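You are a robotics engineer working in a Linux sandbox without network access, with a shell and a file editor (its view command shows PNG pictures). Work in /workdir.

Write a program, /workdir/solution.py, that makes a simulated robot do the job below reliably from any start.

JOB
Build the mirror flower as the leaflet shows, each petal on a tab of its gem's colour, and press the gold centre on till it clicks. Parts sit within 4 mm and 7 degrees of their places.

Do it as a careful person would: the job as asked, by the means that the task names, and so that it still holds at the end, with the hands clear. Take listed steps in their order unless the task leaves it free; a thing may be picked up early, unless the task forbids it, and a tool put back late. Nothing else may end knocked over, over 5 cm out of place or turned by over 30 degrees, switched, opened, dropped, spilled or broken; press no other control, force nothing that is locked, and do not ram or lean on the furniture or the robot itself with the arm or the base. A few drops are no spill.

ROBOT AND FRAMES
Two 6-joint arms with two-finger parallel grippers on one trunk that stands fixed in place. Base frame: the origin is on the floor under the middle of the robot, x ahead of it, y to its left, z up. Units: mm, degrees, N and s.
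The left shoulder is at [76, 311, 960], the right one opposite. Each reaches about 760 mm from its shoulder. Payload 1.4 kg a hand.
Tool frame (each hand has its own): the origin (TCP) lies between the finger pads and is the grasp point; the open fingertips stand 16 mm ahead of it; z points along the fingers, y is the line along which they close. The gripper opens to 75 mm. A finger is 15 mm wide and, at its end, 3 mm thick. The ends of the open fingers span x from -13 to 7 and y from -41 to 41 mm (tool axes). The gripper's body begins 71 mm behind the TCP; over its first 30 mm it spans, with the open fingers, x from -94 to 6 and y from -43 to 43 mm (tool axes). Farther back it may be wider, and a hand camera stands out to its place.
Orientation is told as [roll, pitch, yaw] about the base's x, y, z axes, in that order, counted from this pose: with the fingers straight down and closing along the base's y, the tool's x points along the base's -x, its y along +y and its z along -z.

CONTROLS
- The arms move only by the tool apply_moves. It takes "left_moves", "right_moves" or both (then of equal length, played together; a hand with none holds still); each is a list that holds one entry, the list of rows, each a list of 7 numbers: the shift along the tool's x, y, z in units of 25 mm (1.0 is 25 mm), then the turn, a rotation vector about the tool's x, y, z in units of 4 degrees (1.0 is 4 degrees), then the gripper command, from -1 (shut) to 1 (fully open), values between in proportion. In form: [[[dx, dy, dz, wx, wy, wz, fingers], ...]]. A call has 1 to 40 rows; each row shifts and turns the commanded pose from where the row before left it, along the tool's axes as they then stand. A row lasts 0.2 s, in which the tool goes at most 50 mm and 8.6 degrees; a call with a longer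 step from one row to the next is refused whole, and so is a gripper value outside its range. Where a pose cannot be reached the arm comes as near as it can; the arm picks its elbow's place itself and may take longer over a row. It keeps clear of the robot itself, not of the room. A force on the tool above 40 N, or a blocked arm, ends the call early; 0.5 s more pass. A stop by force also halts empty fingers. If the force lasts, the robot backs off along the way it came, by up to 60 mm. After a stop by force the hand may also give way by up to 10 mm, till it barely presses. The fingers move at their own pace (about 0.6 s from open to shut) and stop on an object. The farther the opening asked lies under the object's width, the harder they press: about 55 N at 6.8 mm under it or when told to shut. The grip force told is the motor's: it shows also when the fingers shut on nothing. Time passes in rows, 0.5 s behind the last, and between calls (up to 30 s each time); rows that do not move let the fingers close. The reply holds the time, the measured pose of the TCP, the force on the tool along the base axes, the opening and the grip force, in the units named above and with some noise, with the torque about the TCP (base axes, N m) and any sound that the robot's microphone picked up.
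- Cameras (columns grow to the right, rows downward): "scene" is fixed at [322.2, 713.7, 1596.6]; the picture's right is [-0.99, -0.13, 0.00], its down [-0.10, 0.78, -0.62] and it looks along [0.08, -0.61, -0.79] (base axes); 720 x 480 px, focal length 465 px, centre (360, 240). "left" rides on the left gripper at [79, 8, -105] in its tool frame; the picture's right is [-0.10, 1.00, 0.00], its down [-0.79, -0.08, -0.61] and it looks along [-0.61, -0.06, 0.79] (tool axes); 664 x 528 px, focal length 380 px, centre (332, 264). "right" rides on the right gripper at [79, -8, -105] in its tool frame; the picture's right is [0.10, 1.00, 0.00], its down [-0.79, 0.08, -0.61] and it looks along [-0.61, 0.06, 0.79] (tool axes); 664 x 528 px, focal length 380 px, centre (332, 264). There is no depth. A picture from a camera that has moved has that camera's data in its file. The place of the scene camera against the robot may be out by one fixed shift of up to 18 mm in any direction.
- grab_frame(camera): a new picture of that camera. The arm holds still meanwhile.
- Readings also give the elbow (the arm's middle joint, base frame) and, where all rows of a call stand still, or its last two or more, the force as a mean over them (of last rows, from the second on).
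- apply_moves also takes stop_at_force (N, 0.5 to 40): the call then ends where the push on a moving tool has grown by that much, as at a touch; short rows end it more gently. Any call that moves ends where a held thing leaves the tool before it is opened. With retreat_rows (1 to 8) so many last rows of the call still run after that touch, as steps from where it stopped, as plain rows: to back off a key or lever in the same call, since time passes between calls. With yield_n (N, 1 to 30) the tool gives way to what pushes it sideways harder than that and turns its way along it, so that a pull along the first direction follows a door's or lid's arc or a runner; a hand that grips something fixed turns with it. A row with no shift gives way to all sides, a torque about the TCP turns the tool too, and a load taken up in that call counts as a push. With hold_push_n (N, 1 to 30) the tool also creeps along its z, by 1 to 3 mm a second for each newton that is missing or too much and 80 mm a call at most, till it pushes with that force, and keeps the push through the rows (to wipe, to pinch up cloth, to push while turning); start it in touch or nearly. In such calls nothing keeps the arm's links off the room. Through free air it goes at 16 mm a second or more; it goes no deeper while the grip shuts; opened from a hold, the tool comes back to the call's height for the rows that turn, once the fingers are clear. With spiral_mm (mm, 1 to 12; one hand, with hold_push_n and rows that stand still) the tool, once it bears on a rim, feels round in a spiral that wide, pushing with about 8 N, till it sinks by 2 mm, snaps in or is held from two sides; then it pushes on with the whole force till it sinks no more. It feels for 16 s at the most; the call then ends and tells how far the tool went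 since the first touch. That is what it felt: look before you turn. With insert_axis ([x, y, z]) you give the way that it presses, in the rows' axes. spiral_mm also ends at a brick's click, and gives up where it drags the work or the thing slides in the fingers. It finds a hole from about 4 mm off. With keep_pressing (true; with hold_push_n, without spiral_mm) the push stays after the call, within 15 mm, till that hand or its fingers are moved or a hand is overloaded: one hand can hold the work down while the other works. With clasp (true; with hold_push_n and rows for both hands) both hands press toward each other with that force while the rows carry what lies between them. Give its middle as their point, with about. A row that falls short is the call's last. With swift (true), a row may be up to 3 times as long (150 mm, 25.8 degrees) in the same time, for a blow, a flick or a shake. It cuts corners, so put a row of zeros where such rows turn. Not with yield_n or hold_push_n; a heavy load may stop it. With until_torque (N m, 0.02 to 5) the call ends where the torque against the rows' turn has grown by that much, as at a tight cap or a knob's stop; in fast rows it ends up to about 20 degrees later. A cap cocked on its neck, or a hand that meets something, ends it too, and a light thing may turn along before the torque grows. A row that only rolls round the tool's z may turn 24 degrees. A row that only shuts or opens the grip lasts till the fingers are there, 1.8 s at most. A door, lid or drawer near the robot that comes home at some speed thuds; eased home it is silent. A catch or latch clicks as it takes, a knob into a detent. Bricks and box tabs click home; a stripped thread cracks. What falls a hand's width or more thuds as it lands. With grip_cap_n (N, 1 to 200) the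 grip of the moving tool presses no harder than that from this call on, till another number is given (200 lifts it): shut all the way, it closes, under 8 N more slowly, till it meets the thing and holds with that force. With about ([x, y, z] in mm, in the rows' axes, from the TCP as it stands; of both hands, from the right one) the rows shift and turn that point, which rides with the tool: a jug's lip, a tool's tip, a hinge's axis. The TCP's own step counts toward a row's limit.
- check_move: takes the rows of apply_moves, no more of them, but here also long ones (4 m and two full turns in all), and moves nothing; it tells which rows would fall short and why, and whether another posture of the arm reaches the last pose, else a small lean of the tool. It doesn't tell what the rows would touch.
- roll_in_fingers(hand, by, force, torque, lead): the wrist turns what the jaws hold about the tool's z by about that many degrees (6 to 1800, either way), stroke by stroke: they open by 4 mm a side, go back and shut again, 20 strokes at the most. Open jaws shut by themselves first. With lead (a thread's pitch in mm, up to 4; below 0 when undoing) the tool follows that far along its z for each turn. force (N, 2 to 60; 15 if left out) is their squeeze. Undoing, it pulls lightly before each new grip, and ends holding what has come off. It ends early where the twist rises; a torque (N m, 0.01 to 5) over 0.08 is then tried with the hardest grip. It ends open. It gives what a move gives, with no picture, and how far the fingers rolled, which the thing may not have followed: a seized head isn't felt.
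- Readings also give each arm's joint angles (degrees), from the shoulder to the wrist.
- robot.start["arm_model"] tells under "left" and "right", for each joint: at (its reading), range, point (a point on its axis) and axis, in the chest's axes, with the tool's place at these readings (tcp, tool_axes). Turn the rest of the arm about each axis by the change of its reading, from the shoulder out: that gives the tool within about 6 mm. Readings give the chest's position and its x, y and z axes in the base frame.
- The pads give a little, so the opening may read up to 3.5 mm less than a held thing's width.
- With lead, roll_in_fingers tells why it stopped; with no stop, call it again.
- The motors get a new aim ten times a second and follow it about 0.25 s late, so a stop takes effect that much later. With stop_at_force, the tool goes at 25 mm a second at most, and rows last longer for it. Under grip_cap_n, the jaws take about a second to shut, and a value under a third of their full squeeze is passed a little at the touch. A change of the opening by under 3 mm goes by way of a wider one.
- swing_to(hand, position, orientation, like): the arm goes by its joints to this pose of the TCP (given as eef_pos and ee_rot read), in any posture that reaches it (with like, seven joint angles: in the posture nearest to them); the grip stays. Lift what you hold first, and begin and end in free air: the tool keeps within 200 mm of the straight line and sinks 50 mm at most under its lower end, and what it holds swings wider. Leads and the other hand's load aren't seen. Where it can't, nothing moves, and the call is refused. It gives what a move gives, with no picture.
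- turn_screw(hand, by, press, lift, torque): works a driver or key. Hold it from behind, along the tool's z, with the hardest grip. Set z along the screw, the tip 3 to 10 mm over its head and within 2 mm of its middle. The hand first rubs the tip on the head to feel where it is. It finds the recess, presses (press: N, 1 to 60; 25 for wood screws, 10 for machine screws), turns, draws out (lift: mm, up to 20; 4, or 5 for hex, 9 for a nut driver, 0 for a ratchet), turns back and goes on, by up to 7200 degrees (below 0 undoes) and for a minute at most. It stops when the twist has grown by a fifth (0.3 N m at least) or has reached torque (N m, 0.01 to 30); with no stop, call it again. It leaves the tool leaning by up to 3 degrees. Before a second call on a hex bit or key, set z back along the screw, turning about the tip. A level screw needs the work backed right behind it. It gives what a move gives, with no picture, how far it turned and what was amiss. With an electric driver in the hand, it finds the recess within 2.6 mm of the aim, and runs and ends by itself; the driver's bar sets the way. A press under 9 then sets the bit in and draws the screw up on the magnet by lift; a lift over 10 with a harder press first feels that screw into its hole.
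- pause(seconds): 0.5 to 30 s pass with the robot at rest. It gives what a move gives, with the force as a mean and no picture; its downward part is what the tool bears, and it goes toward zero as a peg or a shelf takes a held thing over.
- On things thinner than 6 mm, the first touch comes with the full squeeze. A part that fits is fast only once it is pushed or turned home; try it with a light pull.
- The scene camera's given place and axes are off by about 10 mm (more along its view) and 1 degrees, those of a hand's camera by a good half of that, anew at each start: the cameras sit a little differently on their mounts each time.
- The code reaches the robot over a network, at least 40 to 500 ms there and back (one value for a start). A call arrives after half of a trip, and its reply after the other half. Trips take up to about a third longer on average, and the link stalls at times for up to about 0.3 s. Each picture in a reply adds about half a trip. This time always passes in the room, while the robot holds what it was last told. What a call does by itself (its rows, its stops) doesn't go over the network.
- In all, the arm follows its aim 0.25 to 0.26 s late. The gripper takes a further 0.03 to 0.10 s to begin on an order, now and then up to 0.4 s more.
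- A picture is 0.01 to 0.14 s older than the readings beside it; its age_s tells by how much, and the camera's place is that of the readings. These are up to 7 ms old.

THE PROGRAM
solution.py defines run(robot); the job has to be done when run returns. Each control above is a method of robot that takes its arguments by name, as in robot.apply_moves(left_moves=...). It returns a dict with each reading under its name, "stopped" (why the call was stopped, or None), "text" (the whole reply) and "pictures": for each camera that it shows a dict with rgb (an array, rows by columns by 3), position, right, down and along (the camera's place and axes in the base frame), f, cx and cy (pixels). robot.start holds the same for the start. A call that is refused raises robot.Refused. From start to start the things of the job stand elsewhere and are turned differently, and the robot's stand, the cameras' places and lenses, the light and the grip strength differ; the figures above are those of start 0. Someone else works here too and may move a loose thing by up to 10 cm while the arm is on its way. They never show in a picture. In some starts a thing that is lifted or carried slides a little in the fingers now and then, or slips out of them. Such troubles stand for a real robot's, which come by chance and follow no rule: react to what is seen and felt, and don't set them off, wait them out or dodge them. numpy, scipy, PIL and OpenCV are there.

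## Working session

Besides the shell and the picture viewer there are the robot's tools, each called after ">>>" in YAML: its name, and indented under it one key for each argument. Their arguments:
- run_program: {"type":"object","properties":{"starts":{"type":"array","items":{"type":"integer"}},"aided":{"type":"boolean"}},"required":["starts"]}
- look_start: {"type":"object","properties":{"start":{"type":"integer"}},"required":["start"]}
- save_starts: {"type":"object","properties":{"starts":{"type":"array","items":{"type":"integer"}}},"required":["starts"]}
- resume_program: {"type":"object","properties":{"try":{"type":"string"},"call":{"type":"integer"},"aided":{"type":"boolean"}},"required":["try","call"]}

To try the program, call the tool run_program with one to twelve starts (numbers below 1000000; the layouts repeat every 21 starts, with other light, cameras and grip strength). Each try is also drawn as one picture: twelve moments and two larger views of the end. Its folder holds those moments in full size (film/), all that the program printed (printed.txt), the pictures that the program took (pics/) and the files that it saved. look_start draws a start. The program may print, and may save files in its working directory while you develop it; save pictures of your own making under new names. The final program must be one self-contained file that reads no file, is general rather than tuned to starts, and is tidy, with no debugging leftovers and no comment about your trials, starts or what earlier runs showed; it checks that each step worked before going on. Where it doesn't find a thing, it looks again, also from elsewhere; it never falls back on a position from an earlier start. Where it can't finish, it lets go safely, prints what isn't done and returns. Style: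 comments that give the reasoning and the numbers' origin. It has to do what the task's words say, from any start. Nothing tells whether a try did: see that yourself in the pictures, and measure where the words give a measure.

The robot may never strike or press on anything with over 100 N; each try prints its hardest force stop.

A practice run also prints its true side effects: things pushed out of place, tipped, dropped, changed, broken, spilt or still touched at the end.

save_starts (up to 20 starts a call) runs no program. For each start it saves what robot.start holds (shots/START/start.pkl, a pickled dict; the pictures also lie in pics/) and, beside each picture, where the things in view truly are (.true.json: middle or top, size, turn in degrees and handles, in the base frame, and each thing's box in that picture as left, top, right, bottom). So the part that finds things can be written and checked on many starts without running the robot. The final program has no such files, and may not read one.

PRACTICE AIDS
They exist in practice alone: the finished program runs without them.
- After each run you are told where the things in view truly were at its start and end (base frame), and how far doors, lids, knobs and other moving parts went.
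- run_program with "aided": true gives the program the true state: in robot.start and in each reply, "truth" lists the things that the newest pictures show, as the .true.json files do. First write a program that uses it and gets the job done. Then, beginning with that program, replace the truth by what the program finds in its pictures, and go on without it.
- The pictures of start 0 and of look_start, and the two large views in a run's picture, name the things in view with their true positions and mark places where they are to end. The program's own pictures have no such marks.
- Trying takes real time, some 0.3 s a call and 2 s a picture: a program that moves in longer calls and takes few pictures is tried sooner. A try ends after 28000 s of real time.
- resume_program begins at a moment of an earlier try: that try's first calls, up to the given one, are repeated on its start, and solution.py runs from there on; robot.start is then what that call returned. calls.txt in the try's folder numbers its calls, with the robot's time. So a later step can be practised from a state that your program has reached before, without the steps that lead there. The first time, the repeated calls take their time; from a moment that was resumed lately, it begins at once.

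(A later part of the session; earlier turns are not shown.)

View /workdir/v/a.png

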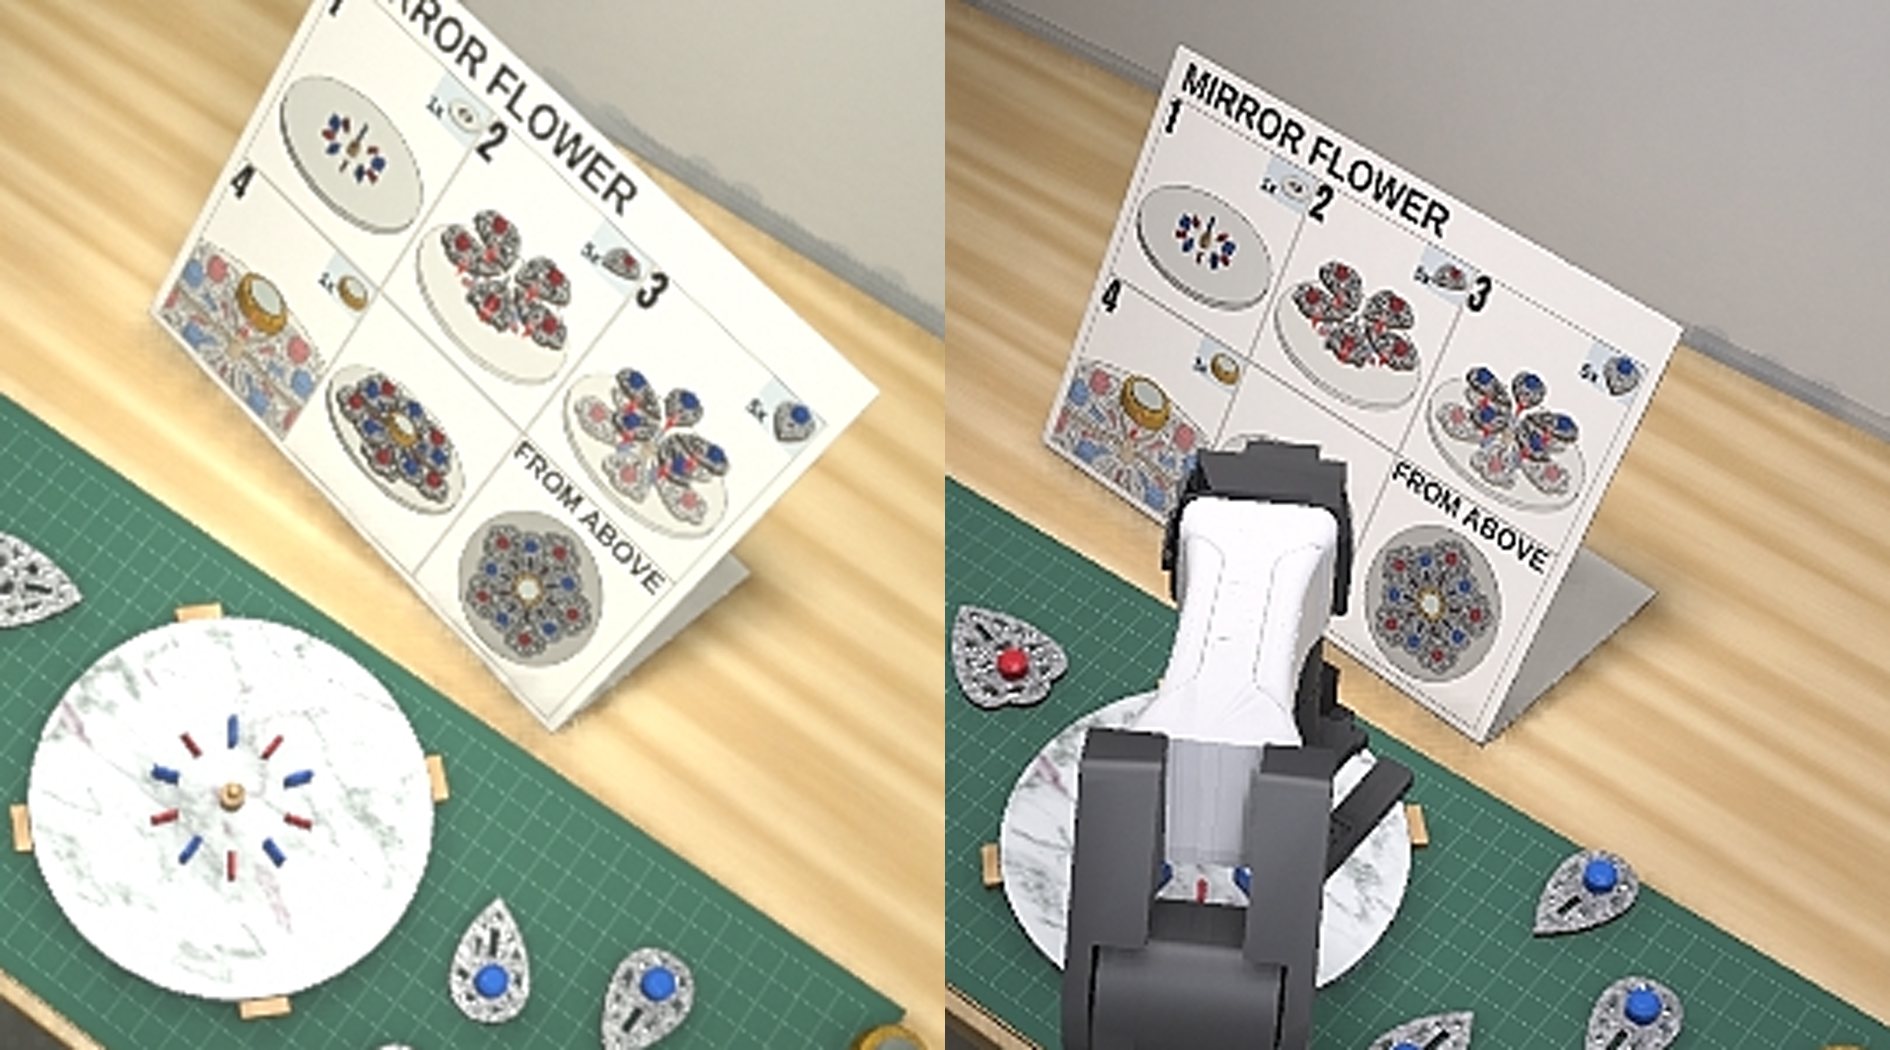

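View /workdir/v/b.png

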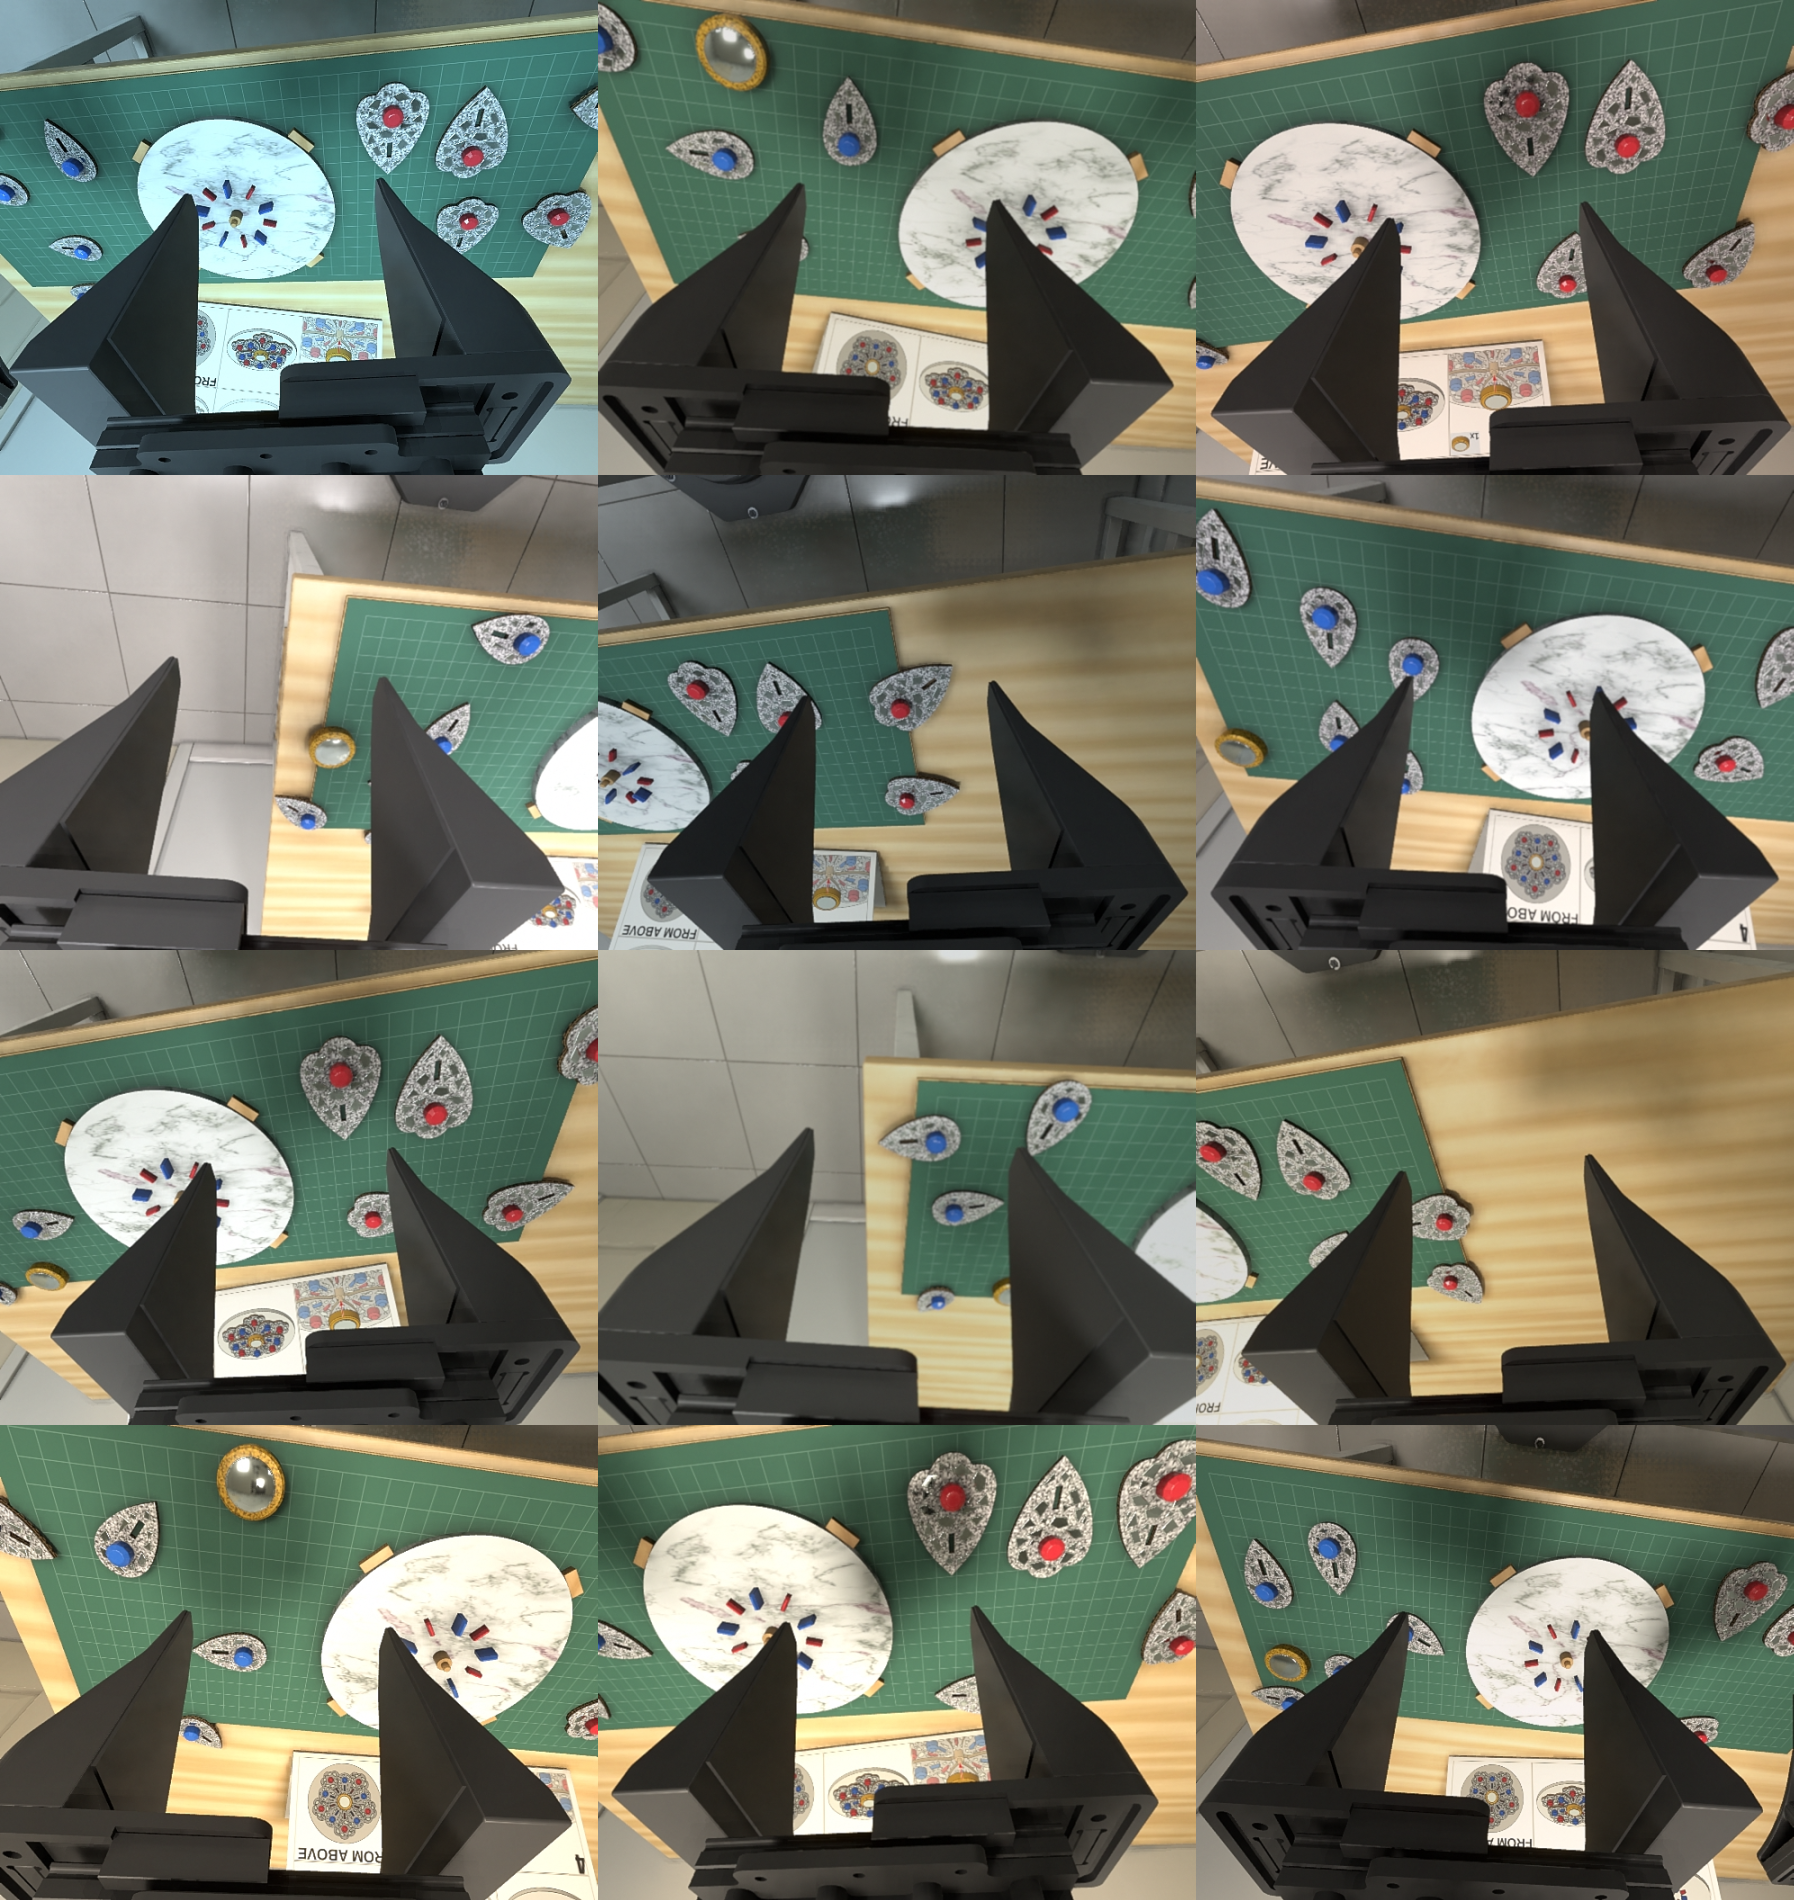

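```bash
cd /workdir; cat > base0.py <<'E'
import numpy as np, pickle, time
from scipy.spatial.transform import Rotation as Rot
R0=np.diag([-1.,1,-1])
def rpy(r): return Rot.from_euler('xyz',r,degrees=True).as_matrix()@R0
def torpy(R): return Rot.from_matrix(R@R0).as_euler('xyz',degrees=True)
LOG=[]
class Arm:
    def __init__(s,robot,side):
        s.robot=robot;s.side=side;s.last=robot.start
        s.p=np.array(robot.start[side+'_eef_pos'],float);s.R=rpy(robot.start[side+'_ee_rot']);s.g=1.
    def rows(s,p,R,g,step=35,ang=7,n=None):
        rv=Rot.from_matrix(s.R.T@R).as_rotvec(degrees=True)
        d=np.array(p,float)-s.p
        n=n or int(max(1,np.ceil(np.linalg.norm(d)/step),np.ceil(np.linalg.norm(rv)/ang)))
        out=[];Rc=s.R
        for i in range(n):
            out.append([*(Rc.T@d/n/25),*(rv/n/4),g])
            Rc=Rc@Rot.from_rotvec(rv/n,degrees=True).as_matrix()
        return [[float(x) for x in r] for r in out]
    def go(s,p,r=None,g=None,tag='',still=0,step=35,n=None,**kw):
        R=s.R if r is None else (rpy(r) if np.ndim(r)==1 else r)
        g=s.g if g is None else g
        rows=s.rows(p,R,g,step=step,n=n)+[[0,0,0,0,0,0,float(g)]]*still
        t=time.time()
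        o=s.robot.apply_moves(**{s.side+'_moves':[rows]},**kw)
        s.p=np.array(p,float);s.R=R;s.g=g;s.last=o
        k=s.side
        print(len(LOG),tag,k,'cmd',np.round(s.p,1),np.round(torpy(R),1),'got',o[k+'_eef_pos'],o[k+'_ee_rot'],'F',o[k+'_ft_force'],'w',o[k+'_width'],o[k+'_grip_force'],o['stopped'],list(o.get('pictures',{})),'t',o['time_s'],round(time.time()-t,1))
        LOG.append(dict(tag=tag,side=k,cmd=(s.p.copy(),R.copy(),g),o=o))
        return o
    def pic(s,tag='',cam=None):
        o=s.robot.grab_frame(camera=cam or s.side)
        LOG.append(dict(tag=tag,side=s.side,cmd=(s.p.copy(),s.R.copy(),s.g),o=o))
        return o
def save(): pickle.dump(LOG,open('log.pkl','wb'))
E
cat > ex1.py <<'E'
def run(robot):
    L=Arm(robot,'left');R=Arm(robot,'right')
    o=L.go(L.p,tag='zero'); print(o['text']); print([k for k in o])
    o=L.go(L.p,tag='zero')
    o=L.pic(); print(o['text'])
    L.go([400,200,900],[0,0,0],tag='a')
    L.go([400,200,900],[0,0,0],tag='a')
    L.go([440,0,900],[0,0,0],tag='disc')
    L.go([480,0,850],[0,0,0],tag='disc')
    L.go([500,0,815],[0,0,0],tag='disc')
    for d in [1,1,1,1,-1,-1,-1,-1,-1,-1]:
        L.go(L.p+[d,0,0],tag='small')
    L.go([500,0,850],[0,-30,0],tag='disc')
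    L.go([520,30,900],[0,-30,0],tag='leaf')
    L.go([560,30,950],[0,-20,0],tag='leaf')
    L.go([400,283,900],[0,0,0],tag='pet')
    L.go([410,283,820],[0,0,0],tag='pet')
    L.go([400,283,795],[0,0,0],tag='pet')
    print(robot.check_move(left_moves=[[[0,0,-2,0,0,40,1]]])['text'])
    save()
E
cat base0.py ex1.py > solution.py
```

```text
(no output)
```

>>> run_program:
  starts: [0]
  aided: true

```text
start 0: the program ran to its end; ended at 25 s after 25 calls; force stops 0; side effects: none; picture: runs/003_start0/film.png
truly, at the start (base frame, mm): large flower petal middle [502.0, 441.0, 755.0], turned -79.0 degrees; large flower petal middle [380.0, 283.0, 758.0], turned -90.0 degrees; large flower petal middle [369.0, 194.0, 758.0], turned 90.0 degrees; large flower petal middle [341.0, 447.0, 754.0], turned 93.0 degrees; large flower petal middle [562.0, 205.0, 758.0], turned -16.0 degrees; small flower petal middle [329.0, -187.0, 758.0], turned 98.0 degrees; small flower petal middle [436.0, -193.0, 758.0], turned -31.0 degrees; small flower petal middle [408.0, -383.0, 758.0], turned -45.0 degrees; small flower petal middle [306.0, -313.0, 758.0], turned -23.0 degrees; small flower petal middle [617.0, -384.0, 758.0], turned 42.0 degrees; gold flower centre middle [565.0, -245.0, 755.0], turned -50.0 degrees
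truly, at the end (base frame, mm): large flower petal middle [502.0, 441.0, 755.0], turned -79.0 degrees; large flower petal middle [380.0, 283.0, 758.0], turned -90.0 degrees; large flower petal middle [369.0, 194.0, 758.0], turned 90.0 degrees; large flower petal middle [341.0, 447.0, 754.0], turned 93.0 degrees; large flower petal middle [562.0, 205.0, 758.0], turned -16.0 degrees; small flower petal middle [329.0, -187.0, 758.0], turned 98.0 degrees; small flower petal middle [436.0, -193.0, 758.0], turned -31.0 degrees; small flower petal middle [408.0, -383.0, 758.0], turned -45.0 degrees; small flower petal middle [306.0, -313.0, 758.0], turned -23.0 degrees; small flower petal middle [617.0, -384.0, 758.0], turned 42.0 degrees; gold flower centre middle [565.0, -245.0, 755.0], turned -50.0 degrees; green project board middle [455.0, 0.0, 748.0], turned -90.0 degrees; marble disc middle [467.0, 0.0, 765.0], turned -90.0 degrees
] [0. 0. 0.] got [474.0, 18.0, 858.5] [-2.7, -4.2, 0.5] F [-5.3, 2.3, 0.5] w 74.8 0.1 None [] t 8.7 1.4
8 small left cmd [501.   0. 815.] [0. 0. 0.] got [474.1, 18.0, 858.5] [-2.7, -4.3, 0.4] F [-5.9, 3.4, 0.2] w 74.8 0.1 None [] t 9.5 0.7
9 small left cmd [502.   0. 815.] [0. 0. 0.] got [474.3, 18.0, 858.5] [-2.8, -4.3, 0.4] F [-3.7, 2.3, -0.3] w 74.8 0.0 None [] t 10.3 1.2
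10 small left cmd [503.   0. 815.] [0. 0. 0.] got [474.3, 18.2, 858.5] [-2.7, -4.3, 0.4] F [-5.2, 2.5, -0.8] w 74.8 0.0 None [] t 11.1 1.1
11 small left cmd [504.   0. 815.] [0. 0. 0.] got [474.5, 18.2, 858.5] [-2.8, -4.3, 0.5] F [-4.5, 2.5, 0.2] w 74.8 0.2 None [] t 11.9 1.0
12 small left cmd [503.   0. 815.] [0. 0. 0.] got [474.4, 18.3, 858.4] [-2.8, -4.3, 0.5] F [-5.3, 2.5, 0.4] w 74.8 0.1 None [] t 12.7 1.3
13 small left cmd [502.   0. 815.] [0. 0. 0.] got [474.5, 18.3, 858.4] [-2.8, -4.3, 0.5] F [-5.6, 2.2, 0.0] w 74.8 0.1 None [] t 13.5 0.9
14 small left cmd [501.   0. 815.] [0. 0. 0.] got [474.7, 18.3, 858.2] [-2.8, -4.4, 0.5] F [1.7, -1.9, 1.2] w 74.8 0.2 None [] t 14.3 0.7
15 small left cmd [500.   0. 815.] [0. 0. 0.] got [465.0, 24.2, 845.9] [-1.1, -1.6, 0.4] F [-9.7, 4.1, -3.1] w 74.8 0.1 None [] t 15.1 0.6
16 small left cmd [499.   0. 815.] [0. 0. 0.] got [470.7, 20.8, 853.1] [-2.1, -3.2, 0.4] F [1.8, -2.7, -1.0] w 74.8 0.1 None [] t 15.9 1.0
17 small left cmd [498.   0. 815.] [0. 0. 0.] got [464.4, 24.5, 844.6] [-0.9, -1.3, 0.3] F [5.6, -3.5, -1.9] w 74.8 0.2 None [] t 16.7 1.0
18 disc left cmd [500.   0. 850.] [  0. -30.   0.] got [454.4, 31.0, 876.1] [0.6, -27.0, -1.2] F [8.6, -5.7, 0.8] w 74.8 0.0 None [] t 18.3 2.1
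19 leaf left cmd [520.  30. 900.] [  0. -30.   0.] got [483.6, 58.2, 922.8] [-0.1, -30.7, 1.2] F [-0.3, -0.2, -4.2] w 74.8 0.0 None [] t 19.3 1.7
20 leaf left cmd [560.  30. 950.] [  0. -20.   0.] got [516.5, 59.7, 981.2] [-0.4, -24.3, 1.2] F [-11.3, 6.0, -5.1] w 74.8 0.1 None [] t 20.4 1.5
21 pet left cmd [400. 283. 900.] [0. 0. 0.] got [354.4, 314.2, 916.4] [0.6, -0.7, 1.6] F [8.5, -0.6, 0.2] w 74.8 0.0 None [] t 22.8 2.7
22 pet left cmd [410. 283. 820.] [0. 0. 0.] got [366.8, 314.0, 849.6] [0.3, -2.2, 0.7] F [0.5, -0.7, 2.9] w 74.8 0.1 None [] t 24.0 1.4
23 pet left cmd [400. 283. 795.] [0. 0. 0.] got [357.9, 314.4, 823.8] [0.3, -2.1, 0.7] F [-0.4, 0.2, 3.4] w 74.8 0.1 None [] t 24.8 0.8
left hand would fall short: row 1 (row 1: joint 6 at its end (1 is at the shoulder); short by 12.0 mm and 37.0 degrees; no clear posture reaches the last pose from here)
```

```bash
cd /workdir; ls -R runs/003_start0 | head -40; head -c 5000 runs/003_start0/printed.txt; cat runs/003_start0/calls.txt | head
```

```text
runs/003_start0:
calls.txt
film
film.png
log.pkl
pics
printed.txt
solution.py

runs/003_start0/film:
00_0s.png
01_0s.png
02_7s.png
03_7s.png
04_12s.png
05_12s.png
06_18s.png
07_18s.png
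08_24s.png
09_24s.png
10_25s.png
11_25s.png

runs/003_start0/pics:
000_left.json
000_left.png
000_right.json
000_right.png
000_scene.json
000_scene.png
003_left.json
003_left.png
0 zero left cmd [254.  469.5 959.2] [0.2 1.7 0.7] got [254.0, 469.5, 959.2] [0.2, 1.7, 0.7] F [0.6, -0.8, -0.3] w 74.8 0.0 None [] t 0.8 0.9
time_s: 0.8
left_eef_pos: [254.0, 469.5, 959.2]
left_ee_rot: [0.2, 1.7, 0.7]
left_ft_force: [0.6, -0.8, -0.3]
left_mean force: [-0.02, 0.28, -0.03]
left_wrist_torque: [0.02, -0.01, -0.04]
left_width: 74.8
left_grip_force: 0.0
left_joint angles: [-34.9, 5.8, 0.0, 103.5, 72.0, 91.2, -34.2]
left_elbow: [98.0, 326.7, 1225.5]
right_eef_pos: [268.7, -457.3, 960.4]
right_ee_rot: [-0.1, 1.0, -0.7]
right_ft_force: [0.4, -1.0, -0.8]
right_mean force: [0.13, 0.11, -0.11]
right_wrist_torque: [0.01, -0.01, 0.0]
right_width: 75.0
right_grip_force: 0.0
right_joint angles: [-31.6, 6.6, 0.0, 102.3, 72.0, 90.6, -30.9]
right_elbow: [103.8, -326.7, 1223.0]
left joints allow a turn about the tool's z of: [80.0, -160.0]
chest position: [0.3, -0.0, 960.0]
chest axes: [[1.0, 0.0, 0.0], [0.0, 1.0, 0.0], [0.0, 0.0, 1.0]]
['stopped', 'text', 'time_s', 'left_eef_pos', 'left_ee_rot', 'left_ft_force', 'left_mean force', 'left_wrist_torque', 'left_width', 'left_grip_force', 'left_joint angles', 'left_elbow', 'right_eef_pos', 'right_ee_rot', 'right_ft_force', 'right_mean force', 'right_wrist_torque', 'right_width', 'right_grip_force', 'right_joint angles', 'right_elbow', "left joints allow a turn about the tool's z of", 'chest position', 'chest axes', 'truth', 'pictures']
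1 zero left cmd [254.  469.5 959.2] [0.2 1.7 0.7] got [254.0, 469.5, 959.2] [0.2, 1.7, 0.7] F [0.9, -0.2, -0.6] w 74.8 0.1 None [] t 1.6 0.6
taken
3 a left cmd [400. 200. 900.] [0. 0. 0.] got [395.1, 204.2, 903.4] [0.2, 0.0, -1.4] F [-8.9, 2.4, -2.2] w 74.8 0.1 None [] t 4.2 3.2
4 a left cmd [400. 200. 900.] [0. 0. 0.] got [395.3, 203.2, 903.5] [0.2, -0.1, -0.7] F [-9.7, 3.2, -1.0] w 74.8 0.1 None [] t 5.0 1.0
5 disc left cmd [440.   0. 900.] [0. 0. 0.] got [437.9, 25.5, 902.8] [-1.1, -1.6, -1.0] F [-11.2, 7.9, -4.0] w 74.8 0.0 None [] t 6.8 1.7
6 disc left cmd [480.   0. 850.] [0. 0. 0.] got [458.9, 19.9, 875.2] [-1.9, -3.0, 0.0] F [-10.2, 5.9, -1.5] w 74.8 0.0 None [] t 7.7 1.0
7 disc left cmd [500.   0. 815.] [0. 0. 0.] got [474.0, 18.0, 858.5] [-2.7, -4.2, 0.5] F [-5.3, 2.3, 0.5] w 74.8 0.1 None [] t 8.7 1.4
8 small left cmd [501.   0. 815.] [0. 0. 0.] got [474.1, 18.0, 858.5] [-2.7, -4.3, 0.4] F [-5.9, 3.4, 0.2] w 74.8 0.1 None [] t 9.5 0.7
9 small left cmd [502.   0. 815.] [0. 0. 0.] got [474.3, 18.0, 858.5] [-2.8, -4.3, 0.4] F [-3.7, 2.3, -0.3] w 74.8 0.0 None [] t 10.3 1.2
10 small left cmd [503.   0. 815.] [0. 0. 0.] got [474.3, 18.2, 858.5] [-2.7, -4.3, 0.4] F [-5.2, 2.5, -0.8] w 74.8 0.0 None [] t 11.1 1.1
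11 small left cmd [504.   0. 815.] [0. 0. 0.] got [474.5, 18.2, 858.5] [-2.8, -4.3, 0.5] F [-4.5, 2.5, 0.2] w 74.8 0.2 None [] t 11.9 1.0
12 small left cmd [503.   0. 815.] [0. 0. 0.] got [474.4, 18.3, 858.4] [-2.8, -4.3, 0.5] F [-5.3, 2.5, 0.4] w 74.8 0.1 None [] t 12.7 1.3
13 small left cmd [502.   0. 815.] [0. 0. 0.] got [474.5, 18.3, 858.4] [-2.8, -4.3, 0.5] F [-5.6, 2.2, 0.0] w 74.8 0.1 None [] t 13.5 0.9
14 small left cmd [501.   0. 815.] [0. 0. 0.] got [474.7, 18.3, 858.2] [-2.8, -4.4, 0.5] F [1.7, -1.9, 1.2] w 74.8 0.2 None [] t 14.3 0.7
15 small left cmd [500.   0. 815.] [0. 0. 0.] got [465.0, 24.2, 845.9] [-1.1, -1.6, 0.4] F [-9.7, 4.1, -3.1] w 74.8 0.1 None [] t 15.1 0.6
16 small left cmd [499.   0. 815.] [0. 0. 0.] got [470.7, 20.8, 853.1] [-2.1, -3.2, 0.4] F [1.8, -2.7, -1.0] w 74.8 0.1 None [] t 15.9 1.0
17 small left cmd [498.   0. 815.] [0. 0. 0.] got [464.4, 24.5, 844.6] [-0.9, -1.3, 0.3] F [5.6, -3.5, -1.9] w 74.8 0.2 None [] t 16.7 1.0
18 disc left cmd [500.   0. 850.] [  0. -30.   0.] got [454.4, 31.0, 876.1] [0.6, -27.0, -1.2] F [8.6, -5.7, 0.8] w 74.8 0.0 None [] t 18.3 2.1
19 leaf left cmd [520.  30. 900.] [  0. -30.   0.] got [483.6, 58.2, 922.8] [-0.1, -30.7, 1.2] F [-0.3, -0.2, -4.2] w 74.8 0.0 None [] t 19.3 1.7
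20 leaf left cmd [560.  30. 950.] [  0. -20.   0.] got [516.5, 59.7, 981.2] [-0.4, -24.3, 1.2] F [-11.3, 6.0, -5.1] w 74.8 0.1 None [] t 20.4 1.5
21 pet left cmd [400. 283. 900.] [0. 0. 0.] got [354.4, 314.2, 916.4] [0.6, -0.7, 1.6] F [8.5, -0.6, 0.2] w 74.8 0.0 None [] t 22.8 2.7
22 pet left cmd [410. 283. 820.] [0. 0. 0.] got [366.8, 314.0, 849.6] [0.3, -2.2, 0.7] F [0.5, -0.7, 2.9] w 74.8 0.1 None [] t 24.0 1.4
23 pet left cmd [400. 283. 795.] [0. 0. 0.] got [357.9, 314.4, 823.8] [0.3, -2.1, 0.7] F [-0.4, 0.2, 3.4] w 74.8 0.1 None [] t 24.8 0.8
left hand would fall short: row 1 (row 1: joint 6 at its end (1 is at the shoulder); short by 12.0 mm and 37.0 degrees; no clear posture reaches the last pose from here)
1 0.8 s apply_moves
2 1.6 s apply_moves
3 1.7 s grab_frame
4 4.2 s apply_moves
5 5.0 s apply_moves
6 6.8 s apply_moves
7 7.7 s apply_moves
8 8.7 s apply_moves
9 9.5 s apply_moves
10 10.3 s apply_moves
```

```bash
cd /workdir; python3 - <<'E'
import pickle
L=pickle.load(open('runs/003_start0/log.pkl','rb'))
for i,l in enumerate(L):
    o=l['o']
    if 'left_eef_pos' in o: print(i,l['cmd'][0],o['left_eef_pos'],o['left_joint angles'],o['left_wrist_torque'],o.get("left joints allow a turn about the tool's z of"))
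    else: print(i,list(o), {k:v for k,v in o['pictures']['left'].items() if k!='rgb'})
print(L[15]['o']['text'])
print(L[7]['o']['text'])
print(L[2]['o']['truth'])
E
```

```text
0 [254.  469.5 959.2] [254.0, 469.5, 959.2] [-34.9, 5.8, 0.0, 103.5, 72.0, 91.2, -34.2] [0.02, -0.01, -0.04] [80.0, -160.0]
1 [254.  469.5 959.2] [254.0, 469.5, 959.2] [-34.9, 5.8, 0.0, 103.5, 72.0, 91.2, -34.2] [0.01, -0.02, 0.03] [80.0, -160.0]
2 ['stopped', 'text', 'taken', 'truth', 'pictures'] {'position': array([ 177.2,  476.3, 1066.5]), 'right': array([0.0871, 0.9962, 0.0023]), 'down': array([ 0.806 , -0.0718,  0.5875]), 'along': array([ 0.5854, -0.0492, -0.8092]), 'f': 379.8, 'cx': 332.0, 'cy': 264.0, 'age_s': 0.021}
3 [400. 200. 900.] [395.1, 204.2, 903.4] [14.4, 28.0, 0.0, 87.1, 65.0, 90.2, 13.0] [0.09, -0.01, -0.09] [140.0, -100.0]
4 [400. 200. 900.] [395.3, 203.2, 903.5] [14.5, 28.0, 0.0, 87.0, 64.9, 90.2, 13.8] [-0.01, -0.06, -0.04] [140.0, -100.0]
5 [440.   0. 900.] [437.9, 25.5, 902.8] [33.1, 60.2, 0.0, 31.5, 86.4, 89.9, 32.1] [-0.11, -0.15, -0.08] [0.0, -80.0]
6 [480.   0. 850.] [458.9, 19.9, 875.2] [32.3, 66.8, 0.0, 24.7, 85.0, 89.9, 32.2] [-0.21, -0.32, 0.01] [0.0, -80.0]
7 [500.   0. 815.] [474.0, 18.0, 858.5] [31.6, 72.0, 0.0, 18.3, 84.7, 89.9, 31.9] [-0.24, -0.37, 0.07] [0.0, -80.0]
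8 [501.   0. 815.] [474.1, 18.0, 858.5] [31.6, 72.0, 0.0, 18.3, 84.7, 89.9, 31.9] [-0.23, -0.37, 0.05] [0.0, -80.0]
9 [502.   0. 815.] [474.3, 18.0, 858.5] [31.6, 72.5, 0.0, 17.3, 85.2, 89.9, 31.9] [-0.21, -0.36, 0.09] [0.0, -80.0]
10 [503.   0. 815.] [474.3, 18.2, 858.5] [31.5, 72.0, 0.0, 18.3, 84.7, 89.9, 31.9] [-0.19, -0.36, 0.04] [0.0, -80.0]
11 [504.   0. 815.] [474.5, 18.2, 858.5] [31.5, 72.2, 0.0, 17.8, 84.9, 89.9, 31.9] [-0.22, -0.36, 0.08] [0.0, -80.0]
12 [503.   0. 815.] [474.4, 18.3, 858.4] [31.5, 71.8, 0.0, 18.6, 84.5, 89.9, 31.9] [-0.25, -0.4, 0.06] [0.0, -80.0]
13 [502.   0. 815.] [474.5, 18.3, 858.4] [31.5, 71.8, 0.0, 18.6, 84.5, 89.9, 31.9] [-0.21, -0.32, 0.05] [0.0, -80.0]
14 [501.   0. 815.] [474.7, 18.3, 858.2] [31.5, 71.4, 0.0, 19.3, 84.1, 89.9, 31.9] [-0.19, -0.25, 0.02] [0.0, -80.0]
15 [500.   0. 815.] [465.0, 24.2, 845.9] [31.5, 71.3, 0.0, 22.7, 84.1, 89.9, 31.9] [-0.17, -0.23, 0.06] [0.0, -80.0]
16 [499.   0. 815.] [470.7, 20.8, 853.1] [31.5, 71.5, 0.0, 20.4, 84.3, 89.9, 31.9] [-0.12, -0.2, 0.08] [0.0, -80.0]
17 [498.   0. 815.] [464.4, 24.5, 844.6] [31.5, 71.8, 0.0, 22.0, 84.6, 89.9, 31.9] [-0.09, -0.12, 0.07] [10.0, -80.0]
18 [500.   0. 850.] [454.4, 31.0, 876.1] [37.0, 36.1, 0.0, 81.6, 40.1, 105.9, 32.8] [0.02, 0.12, -0.07] [150.0, -80.0]
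19 [520.  30. 900.] [483.6, 58.2, 922.8] [32.8, 33.1, 0.0, 76.7, 44.0, 106.4, 30.1] [-0.08, -0.05, 0.09] [150.0, -90.0]
20 [560.  30. 950.] [516.5, 59.7, 981.2] [29.3, 54.3, 0.0, 24.7, 79.5, 101.7, 28.1] [0.05, -0.17, 0.1] [0.0, -90.0]
21 [400. 283. 900.] [354.4, 314.2, 916.4] [-2.4, 15.3, 0.0, 101.5, 62.4, 90.5, -0.7] [0.09, 0.06, 0.13] [120.0, -120.0]
22 [410. 283. 820.] [366.8, 314.0, 849.6] [-2.3, 21.5, 0.0, 109.2, 47.0, 90.2, -1.6] [0.17, 0.06, 0.08] [120.0, -120.0]
23 [400. 283. 795.] [357.9, 314.4, 823.8] [-2.4, 22.8, 0.0, 114.1, 41.0, 90.2, -1.6] [0.12, 0.12, 0.05] [120.0, -120.0]
time_s: 15.1
left_eef_pos: [465.0, 24.2, 845.9]
left_ee_rot: [-1.1, -1.6, 0.4]
left_ft_force: [-9.7, 4.1, -3.1]
left_wrist_torque: [-0.17, -0.23, 0.06]
left_width: 74.8
left_grip_force: 0.1
left_joint angles: [31.5, 71.3, 0.0, 22.7, 84.1, 89.9, 31.9]
left_elbow: [286.1, 156.7, 1045.3]
right_eef_pos: [268.7, -457.2, 960.4]
right_ee_rot: [-0.1, 1.0, -0.7]
right_ft_force: [-0.9, -0.1, -0.9]
right_wrist_torque: [0.01, 0.03, -0.01]
right_width: 75.0
right_grip_force: 0.0
right_joint angles: [-31.6, 6.6, 0.0, 102.3, 71.9, 90.6, -30.9]
right_elbow: [103.8, -326.7, 1223.0]
left joints allow a turn about the tool's z of: [0.0, -80.0]
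chest position: [0.3, -0.0, 960.0]
chest axes: [[1.0, 0.0, 0.0], [0.0, 1.0, 0.0], [0.0, 0.0, 1.0]]
time_s: 8.7
left_eef_pos: [474.0, 18.0, 858.5]
left_ee_rot: [-2.7, -4.2, 0.5]
left_ft_force: [-5.3, 2.3, 0.5]
left_wrist_torque: [-0.24, -0.37, 0.07]
left_width: 74.8
left_grip_force: 0.1
left_joint angles: [31.6, 72.0, 0.0, 18.3, 84.7, 89.9, 31.9]
left_elbow: [289.5, 157.0, 1041.8]
left hand out of reach, approached as far as the arm can: row 2 (row 2: joint 4 at its end (1 is at the shoulder); short by 17.0 mm and 0.0 degrees)
right_eef_pos: [268.7, -457.3, 960.4]
right_ee_rot: [-0.1, 1.0, -0.7]
right_ft_force: [-0.2, 0.1, 0.4]
right_wrist_torque: [-0.03, 0.01, 0.02]
right_width: 75.0
right_grip_force: 0.0
right_joint angles: [-31.6, 6.6, 0.0, 102.3, 72.0, 90.6, -30.9]
right_elbow: [103.8, -326.7, 1223.0]
left joints allow a turn about the tool's z of: [0.0, -80.0]
chest position: [0.3, -0.0, 960.0]
chest axes: [[1.0, 0.0, 0.0], [0.0, 1.0, 0.0], [0.0, 0.0, 1.0]]
[{'name': 'large flower petal', 'centre': [502.0, 441.0, 755.0], 'size': [74.0, 103.0, 20.0], 'yaw': -79.0, 'tilt': 8, 'foot_top_z': [739.0, 771.0]}, {'name': 'large flower petal', 'centre': [380.0, 283.0, 758.0], 'size': [74.0, 103.0, 20.0], 'yaw': -90.0, 'tilt': 0, 'foot_top_z': [748.0, 768.0]}, {'name': 'large flower petal', 'centre': [369.0, 194.0, 758.0], 'size': [74.0, 103.0, 20.0], 'yaw': 90.0, 'tilt': 0, 'foot_top_z': [748.0, 768.0]}, {'name': 'large flower petal', 'centre': [341.0, 447.0, 754.0], 'size': [74.0, 103.0, 20.0], 'yaw': 93.0, 'tilt': 7, 'foot_top_z': [739.0, 769.0]}, {'name': 'large flower petal', 'centre': [562.0, 205.0, 758.0], 'size': [74.0, 103.0, 20.0], 'yaw': -16.0, 'tilt': 0, 'foot_top_z': [748.0, 768.0]}, {'name': 'small flower petal', 'centre': [329.0, -187.0, 758.0], 'size': [50.0, 83.0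, 20.0], 'yaw': 98.0, 'tilt': 0, 'foot_top_z': [748.0, 768.0]}, {'name': 'small flower petal', 'centre': [436.0, -193.0, 758.0], 'size': [50.0, 83.0, 20.0], 'yaw': -31.0, 'tilt': 0, 'foot_top_z': [748.0, 768.0]}, {'name': 'small flower petal', 'centre': [408.0, -383.0, 758.0], 'size': [50.0, 83.0, 20.0], 'yaw': -45.0, 'tilt': 0, 'foot_top_z': [748.0, 768.0]}, {'name': 'small flower petal', 'centre': [306.0, -313.0, 758.0], 'size': [50.0, 83.0, 20.0], 'yaw': -23.0, 'tilt': 0, 'foot_top_z': [748.0, 768.0]}, {'name': 'small flower petal', 'centre': [617.0, -384.0, 758.0], 'size': [50.0, 83.0, 20.0], 'yaw': 42.0, 'tilt': 0, 'foot_top_z': [748.0, 768.0]}, {'name': 'gold flower centre', 'centre': [565.0, -245.0, 755.0], 'size': [54.0, 54.0, 14.0], 'yaw': -50.0, 'tilt': 0, 'foot_top_z': [748.0, 762.0]}]
```

View /workdir/runs/003_start0/film.png

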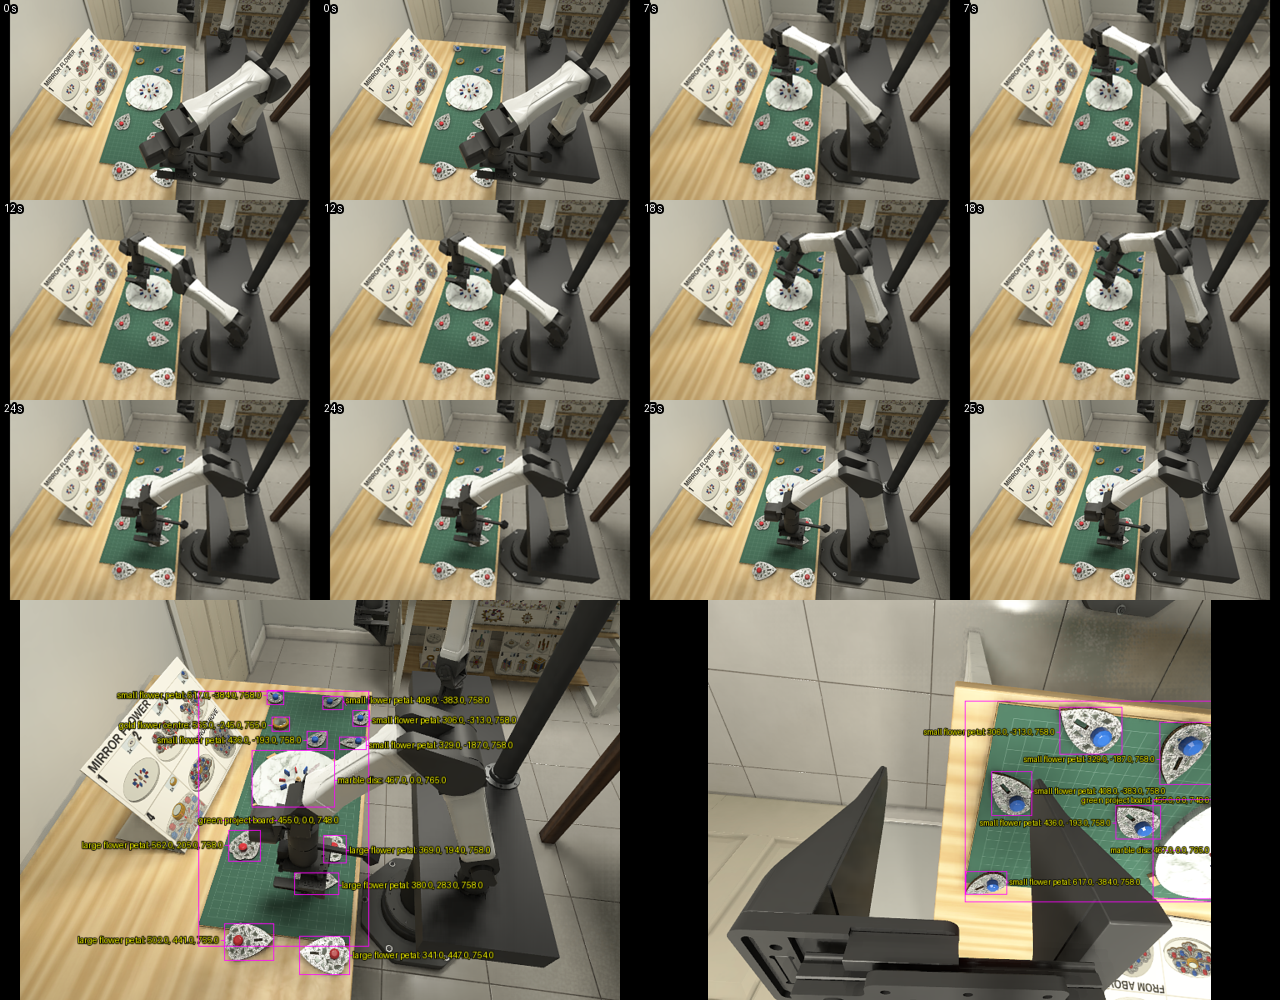

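```bash
cd /workdir; cat > kin0.py <<'E'
import numpy as np, pickle
from scipy.spatial.transform import Rotation as Rot
from base0 import *
def fk(m,q):
    R=np.eye(3);t=np.zeros(3)
    for i in range(7):
        a=np.array(m['axis'][i]);
        if not a.any(): continue
        a=a/np.linalg.norm(a);p=np.array(m['point'][i])
        Ri=Rot.from_rotvec(a*np.radians(q[i]-m['at'][i])).as_matrix()
        t=t+R@(p-Ri@p);R=R@Ri
    return R@np.array(m['tcp'])+t+[0,0,960], R@np.array(m['tool_axes']).T
if __name__=='__main__':
    d=pickle.load(open('shots/0/start.pkl','rb'));m=d['arm_model']['left']
    L=pickle.load(open('runs/003_start0/log.pkl','rb'))
    for i,l in enumerate(L):
        o=l['o']
        if 'left_eef_pos' in o:
            p,R=fk(m,o['left_joint angles']); print(i,np.round(p-o['left_eef_pos'],1),np.round(torpy(R)-o['left_ee_rot'],1))
    np.set_printoptions(precision=3,suppress=True)
    for s in [0,1,5,14]:
      d=pickle.load(open(f'shots/{s}/start.pkl','rb'))
      for side in ['left','right']:
        m=d['arm_model'][side]
        q=[0,0,0,0,0,90,0]
        R=np.eye(3);t=np.zeros(3);out=[]
        for i in range(7):
            a=np.array(m['axis'][i]);
            if not a.any(): continue
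            a=a/np.linalg.norm(a);p=np.array(m['point'][i])
            out.append((R@p+t,R@a))
            Ri=Rot.from_rotvec(a*np.radians(q[i]-m['at'][i])).as_matrix()
            t=t+R@(p-Ri@p);R=R@Ri
        if s==0:
            for o in out: print(o)
            print(fk(m,q))
        Rt=rpy(d[side+'_ee_rot']);c=d['pictures'][side]
        print(s,side,Rt.T@(c['position']-d[side+'_eef_pos']),Rt.T@c['along'],Rt.T@c['right'])
E
python3 kin0.py
```

```text
0 [-0.2  0.   0.3] [ 0.1  0.  -0. ]
1 [-0.2  0.   0.3] [ 0.1  0.  -0. ]
3 [-0.4  0.2 -0.2] [ 0.  0. -0.]
4 [ 0.1 -0.3  0. ] [-0. -0. -0.]
5 [-0.  -0.2 -0.3] [-0.  0.  0.]
6 [-0.2 -0.1  0.3] [-0.1  0.1 -0.1]
7 [-0.4 -0.2 -0.8] [-0.   0.  -0.1]
8 [-0.5 -0.2 -0.8] [-0.   0.1 -0. ]
9 [-0.5 -0.3 -0.9] [ 0.1  0.1 -0. ]
10 [-0.2  0.3 -0.8] [-0.   0.1  0.1]
11 [-0.   0.1 -0.5] [ 0.  0. -0.]
12 [-0.1  0.1 -0.3] [ 0.  0. -0.]
13 [-0.2  0.1 -0.3] [ 0.  0. -0.]
14 [-0.2  0.   0.3] [-0.  0.  0.]
15 [-0.1 -0.   0.1] [0. 0. 0.]
16 [-0.2 -0.1  0.3] [-0.   0.   0.1]
17 [-0.1  0.   0.2] [-0.  -0.   0.1]
18 [ 0.1 -0.1 -0.2] [-0.1 -0.1  0. ]
19 [-0.5 -0.3 -0.1] [-0.1  0.1 -0. ]
20 [-0.2 -0.5 -0. ] [ 0.  -0.  -0.1]
21 [0.  0.1 0.5] [-0.1 -0.1  0.1]
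22 [ 0.2  0.1 -0.1] [-0.  -0.1 -0. ]
23 [ 0.1 -0.2 -0.1] [-0.  -0.   0.1]
(array([ 60. , 300. , -40.9]), array([ 0.,  0., -1.]))
(array([ 79.973, 299.974,   0.   ]), array([0., 1., 0.]))
(array([ 80.004, 299.978, 264.041]), array([ 0.,  1., -0.]))
(array([ 20.055, 299.92 , 509.051]), array([ 0.,  1., -0.]))
(array([-19.408, 299.999, 583.007]), array([-1.,  0., -0.]))
(array([ 20.042, 300.022, 618.284]), array([ 0.,  0., -1.]))
(array([  64.046,  299.955, 1709.32 ]), array([[ 1.,  0., -0.],
       [-0.,  1., -0.],
       [ 0.,  0.,  1.]]))
0 left [  79.961    8.105 -104.946] [-0.609 -0.059  0.791] [-0.099  0.995 -0.002]
(array([  60. , -300. ,  -40.9]), array([0., 0., 1.]))
(array([  79.981, -300.028,   -0.   ]), array([0., 1., 0.]))
(array([  80.024, -299.955,  264.039]), array([0., 1., 0.]))
(array([  20.083, -299.948,  509.02 ]), array([0., 1., 0.]))
(array([ -19.43 , -300.002,  583.056]), array([ 1.,  0., -0.]))
(array([  20.124, -300.01 ,  618.334]), array([ 0., -0.,  1.]))
(array([  64.137, -300.06 , 1709.326]), array([[ 1.,  0.,  0.],
       [-0.,  1., -0.],
       [-0., -0.,  1.]]))
0 right [  78.847   -7.724 -104.327] [-0.608  0.06   0.791] [ 0.096  0.995 -0.002]
1 left [  79.285    6.866 -104.655] [-0.611 -0.059  0.79 ] [-0.097  0.995 -0.001]
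1 right [  79.311   -7.616 -104.423] [-0.61   0.061  0.79 ] [ 0.099  0.995 -0.001]
5 left [  78.525    8.159 -104.642] [-0.608 -0.059  0.792] [-0.097  0.995 -0.   ]
5 right [  79.386   -7.72  -104.435] [-0.607  0.06   0.792] [0.099 0.995 0.001]
14 left [  79.829    7.091 -104.811] [-0.608 -0.059  0.792] [-0.098  0.995 -0.001]
14 right [  78.95    -7.598 -104.486] [-0.609  0.06   0.791] [ 0.097  0.995 -0.   ]
```

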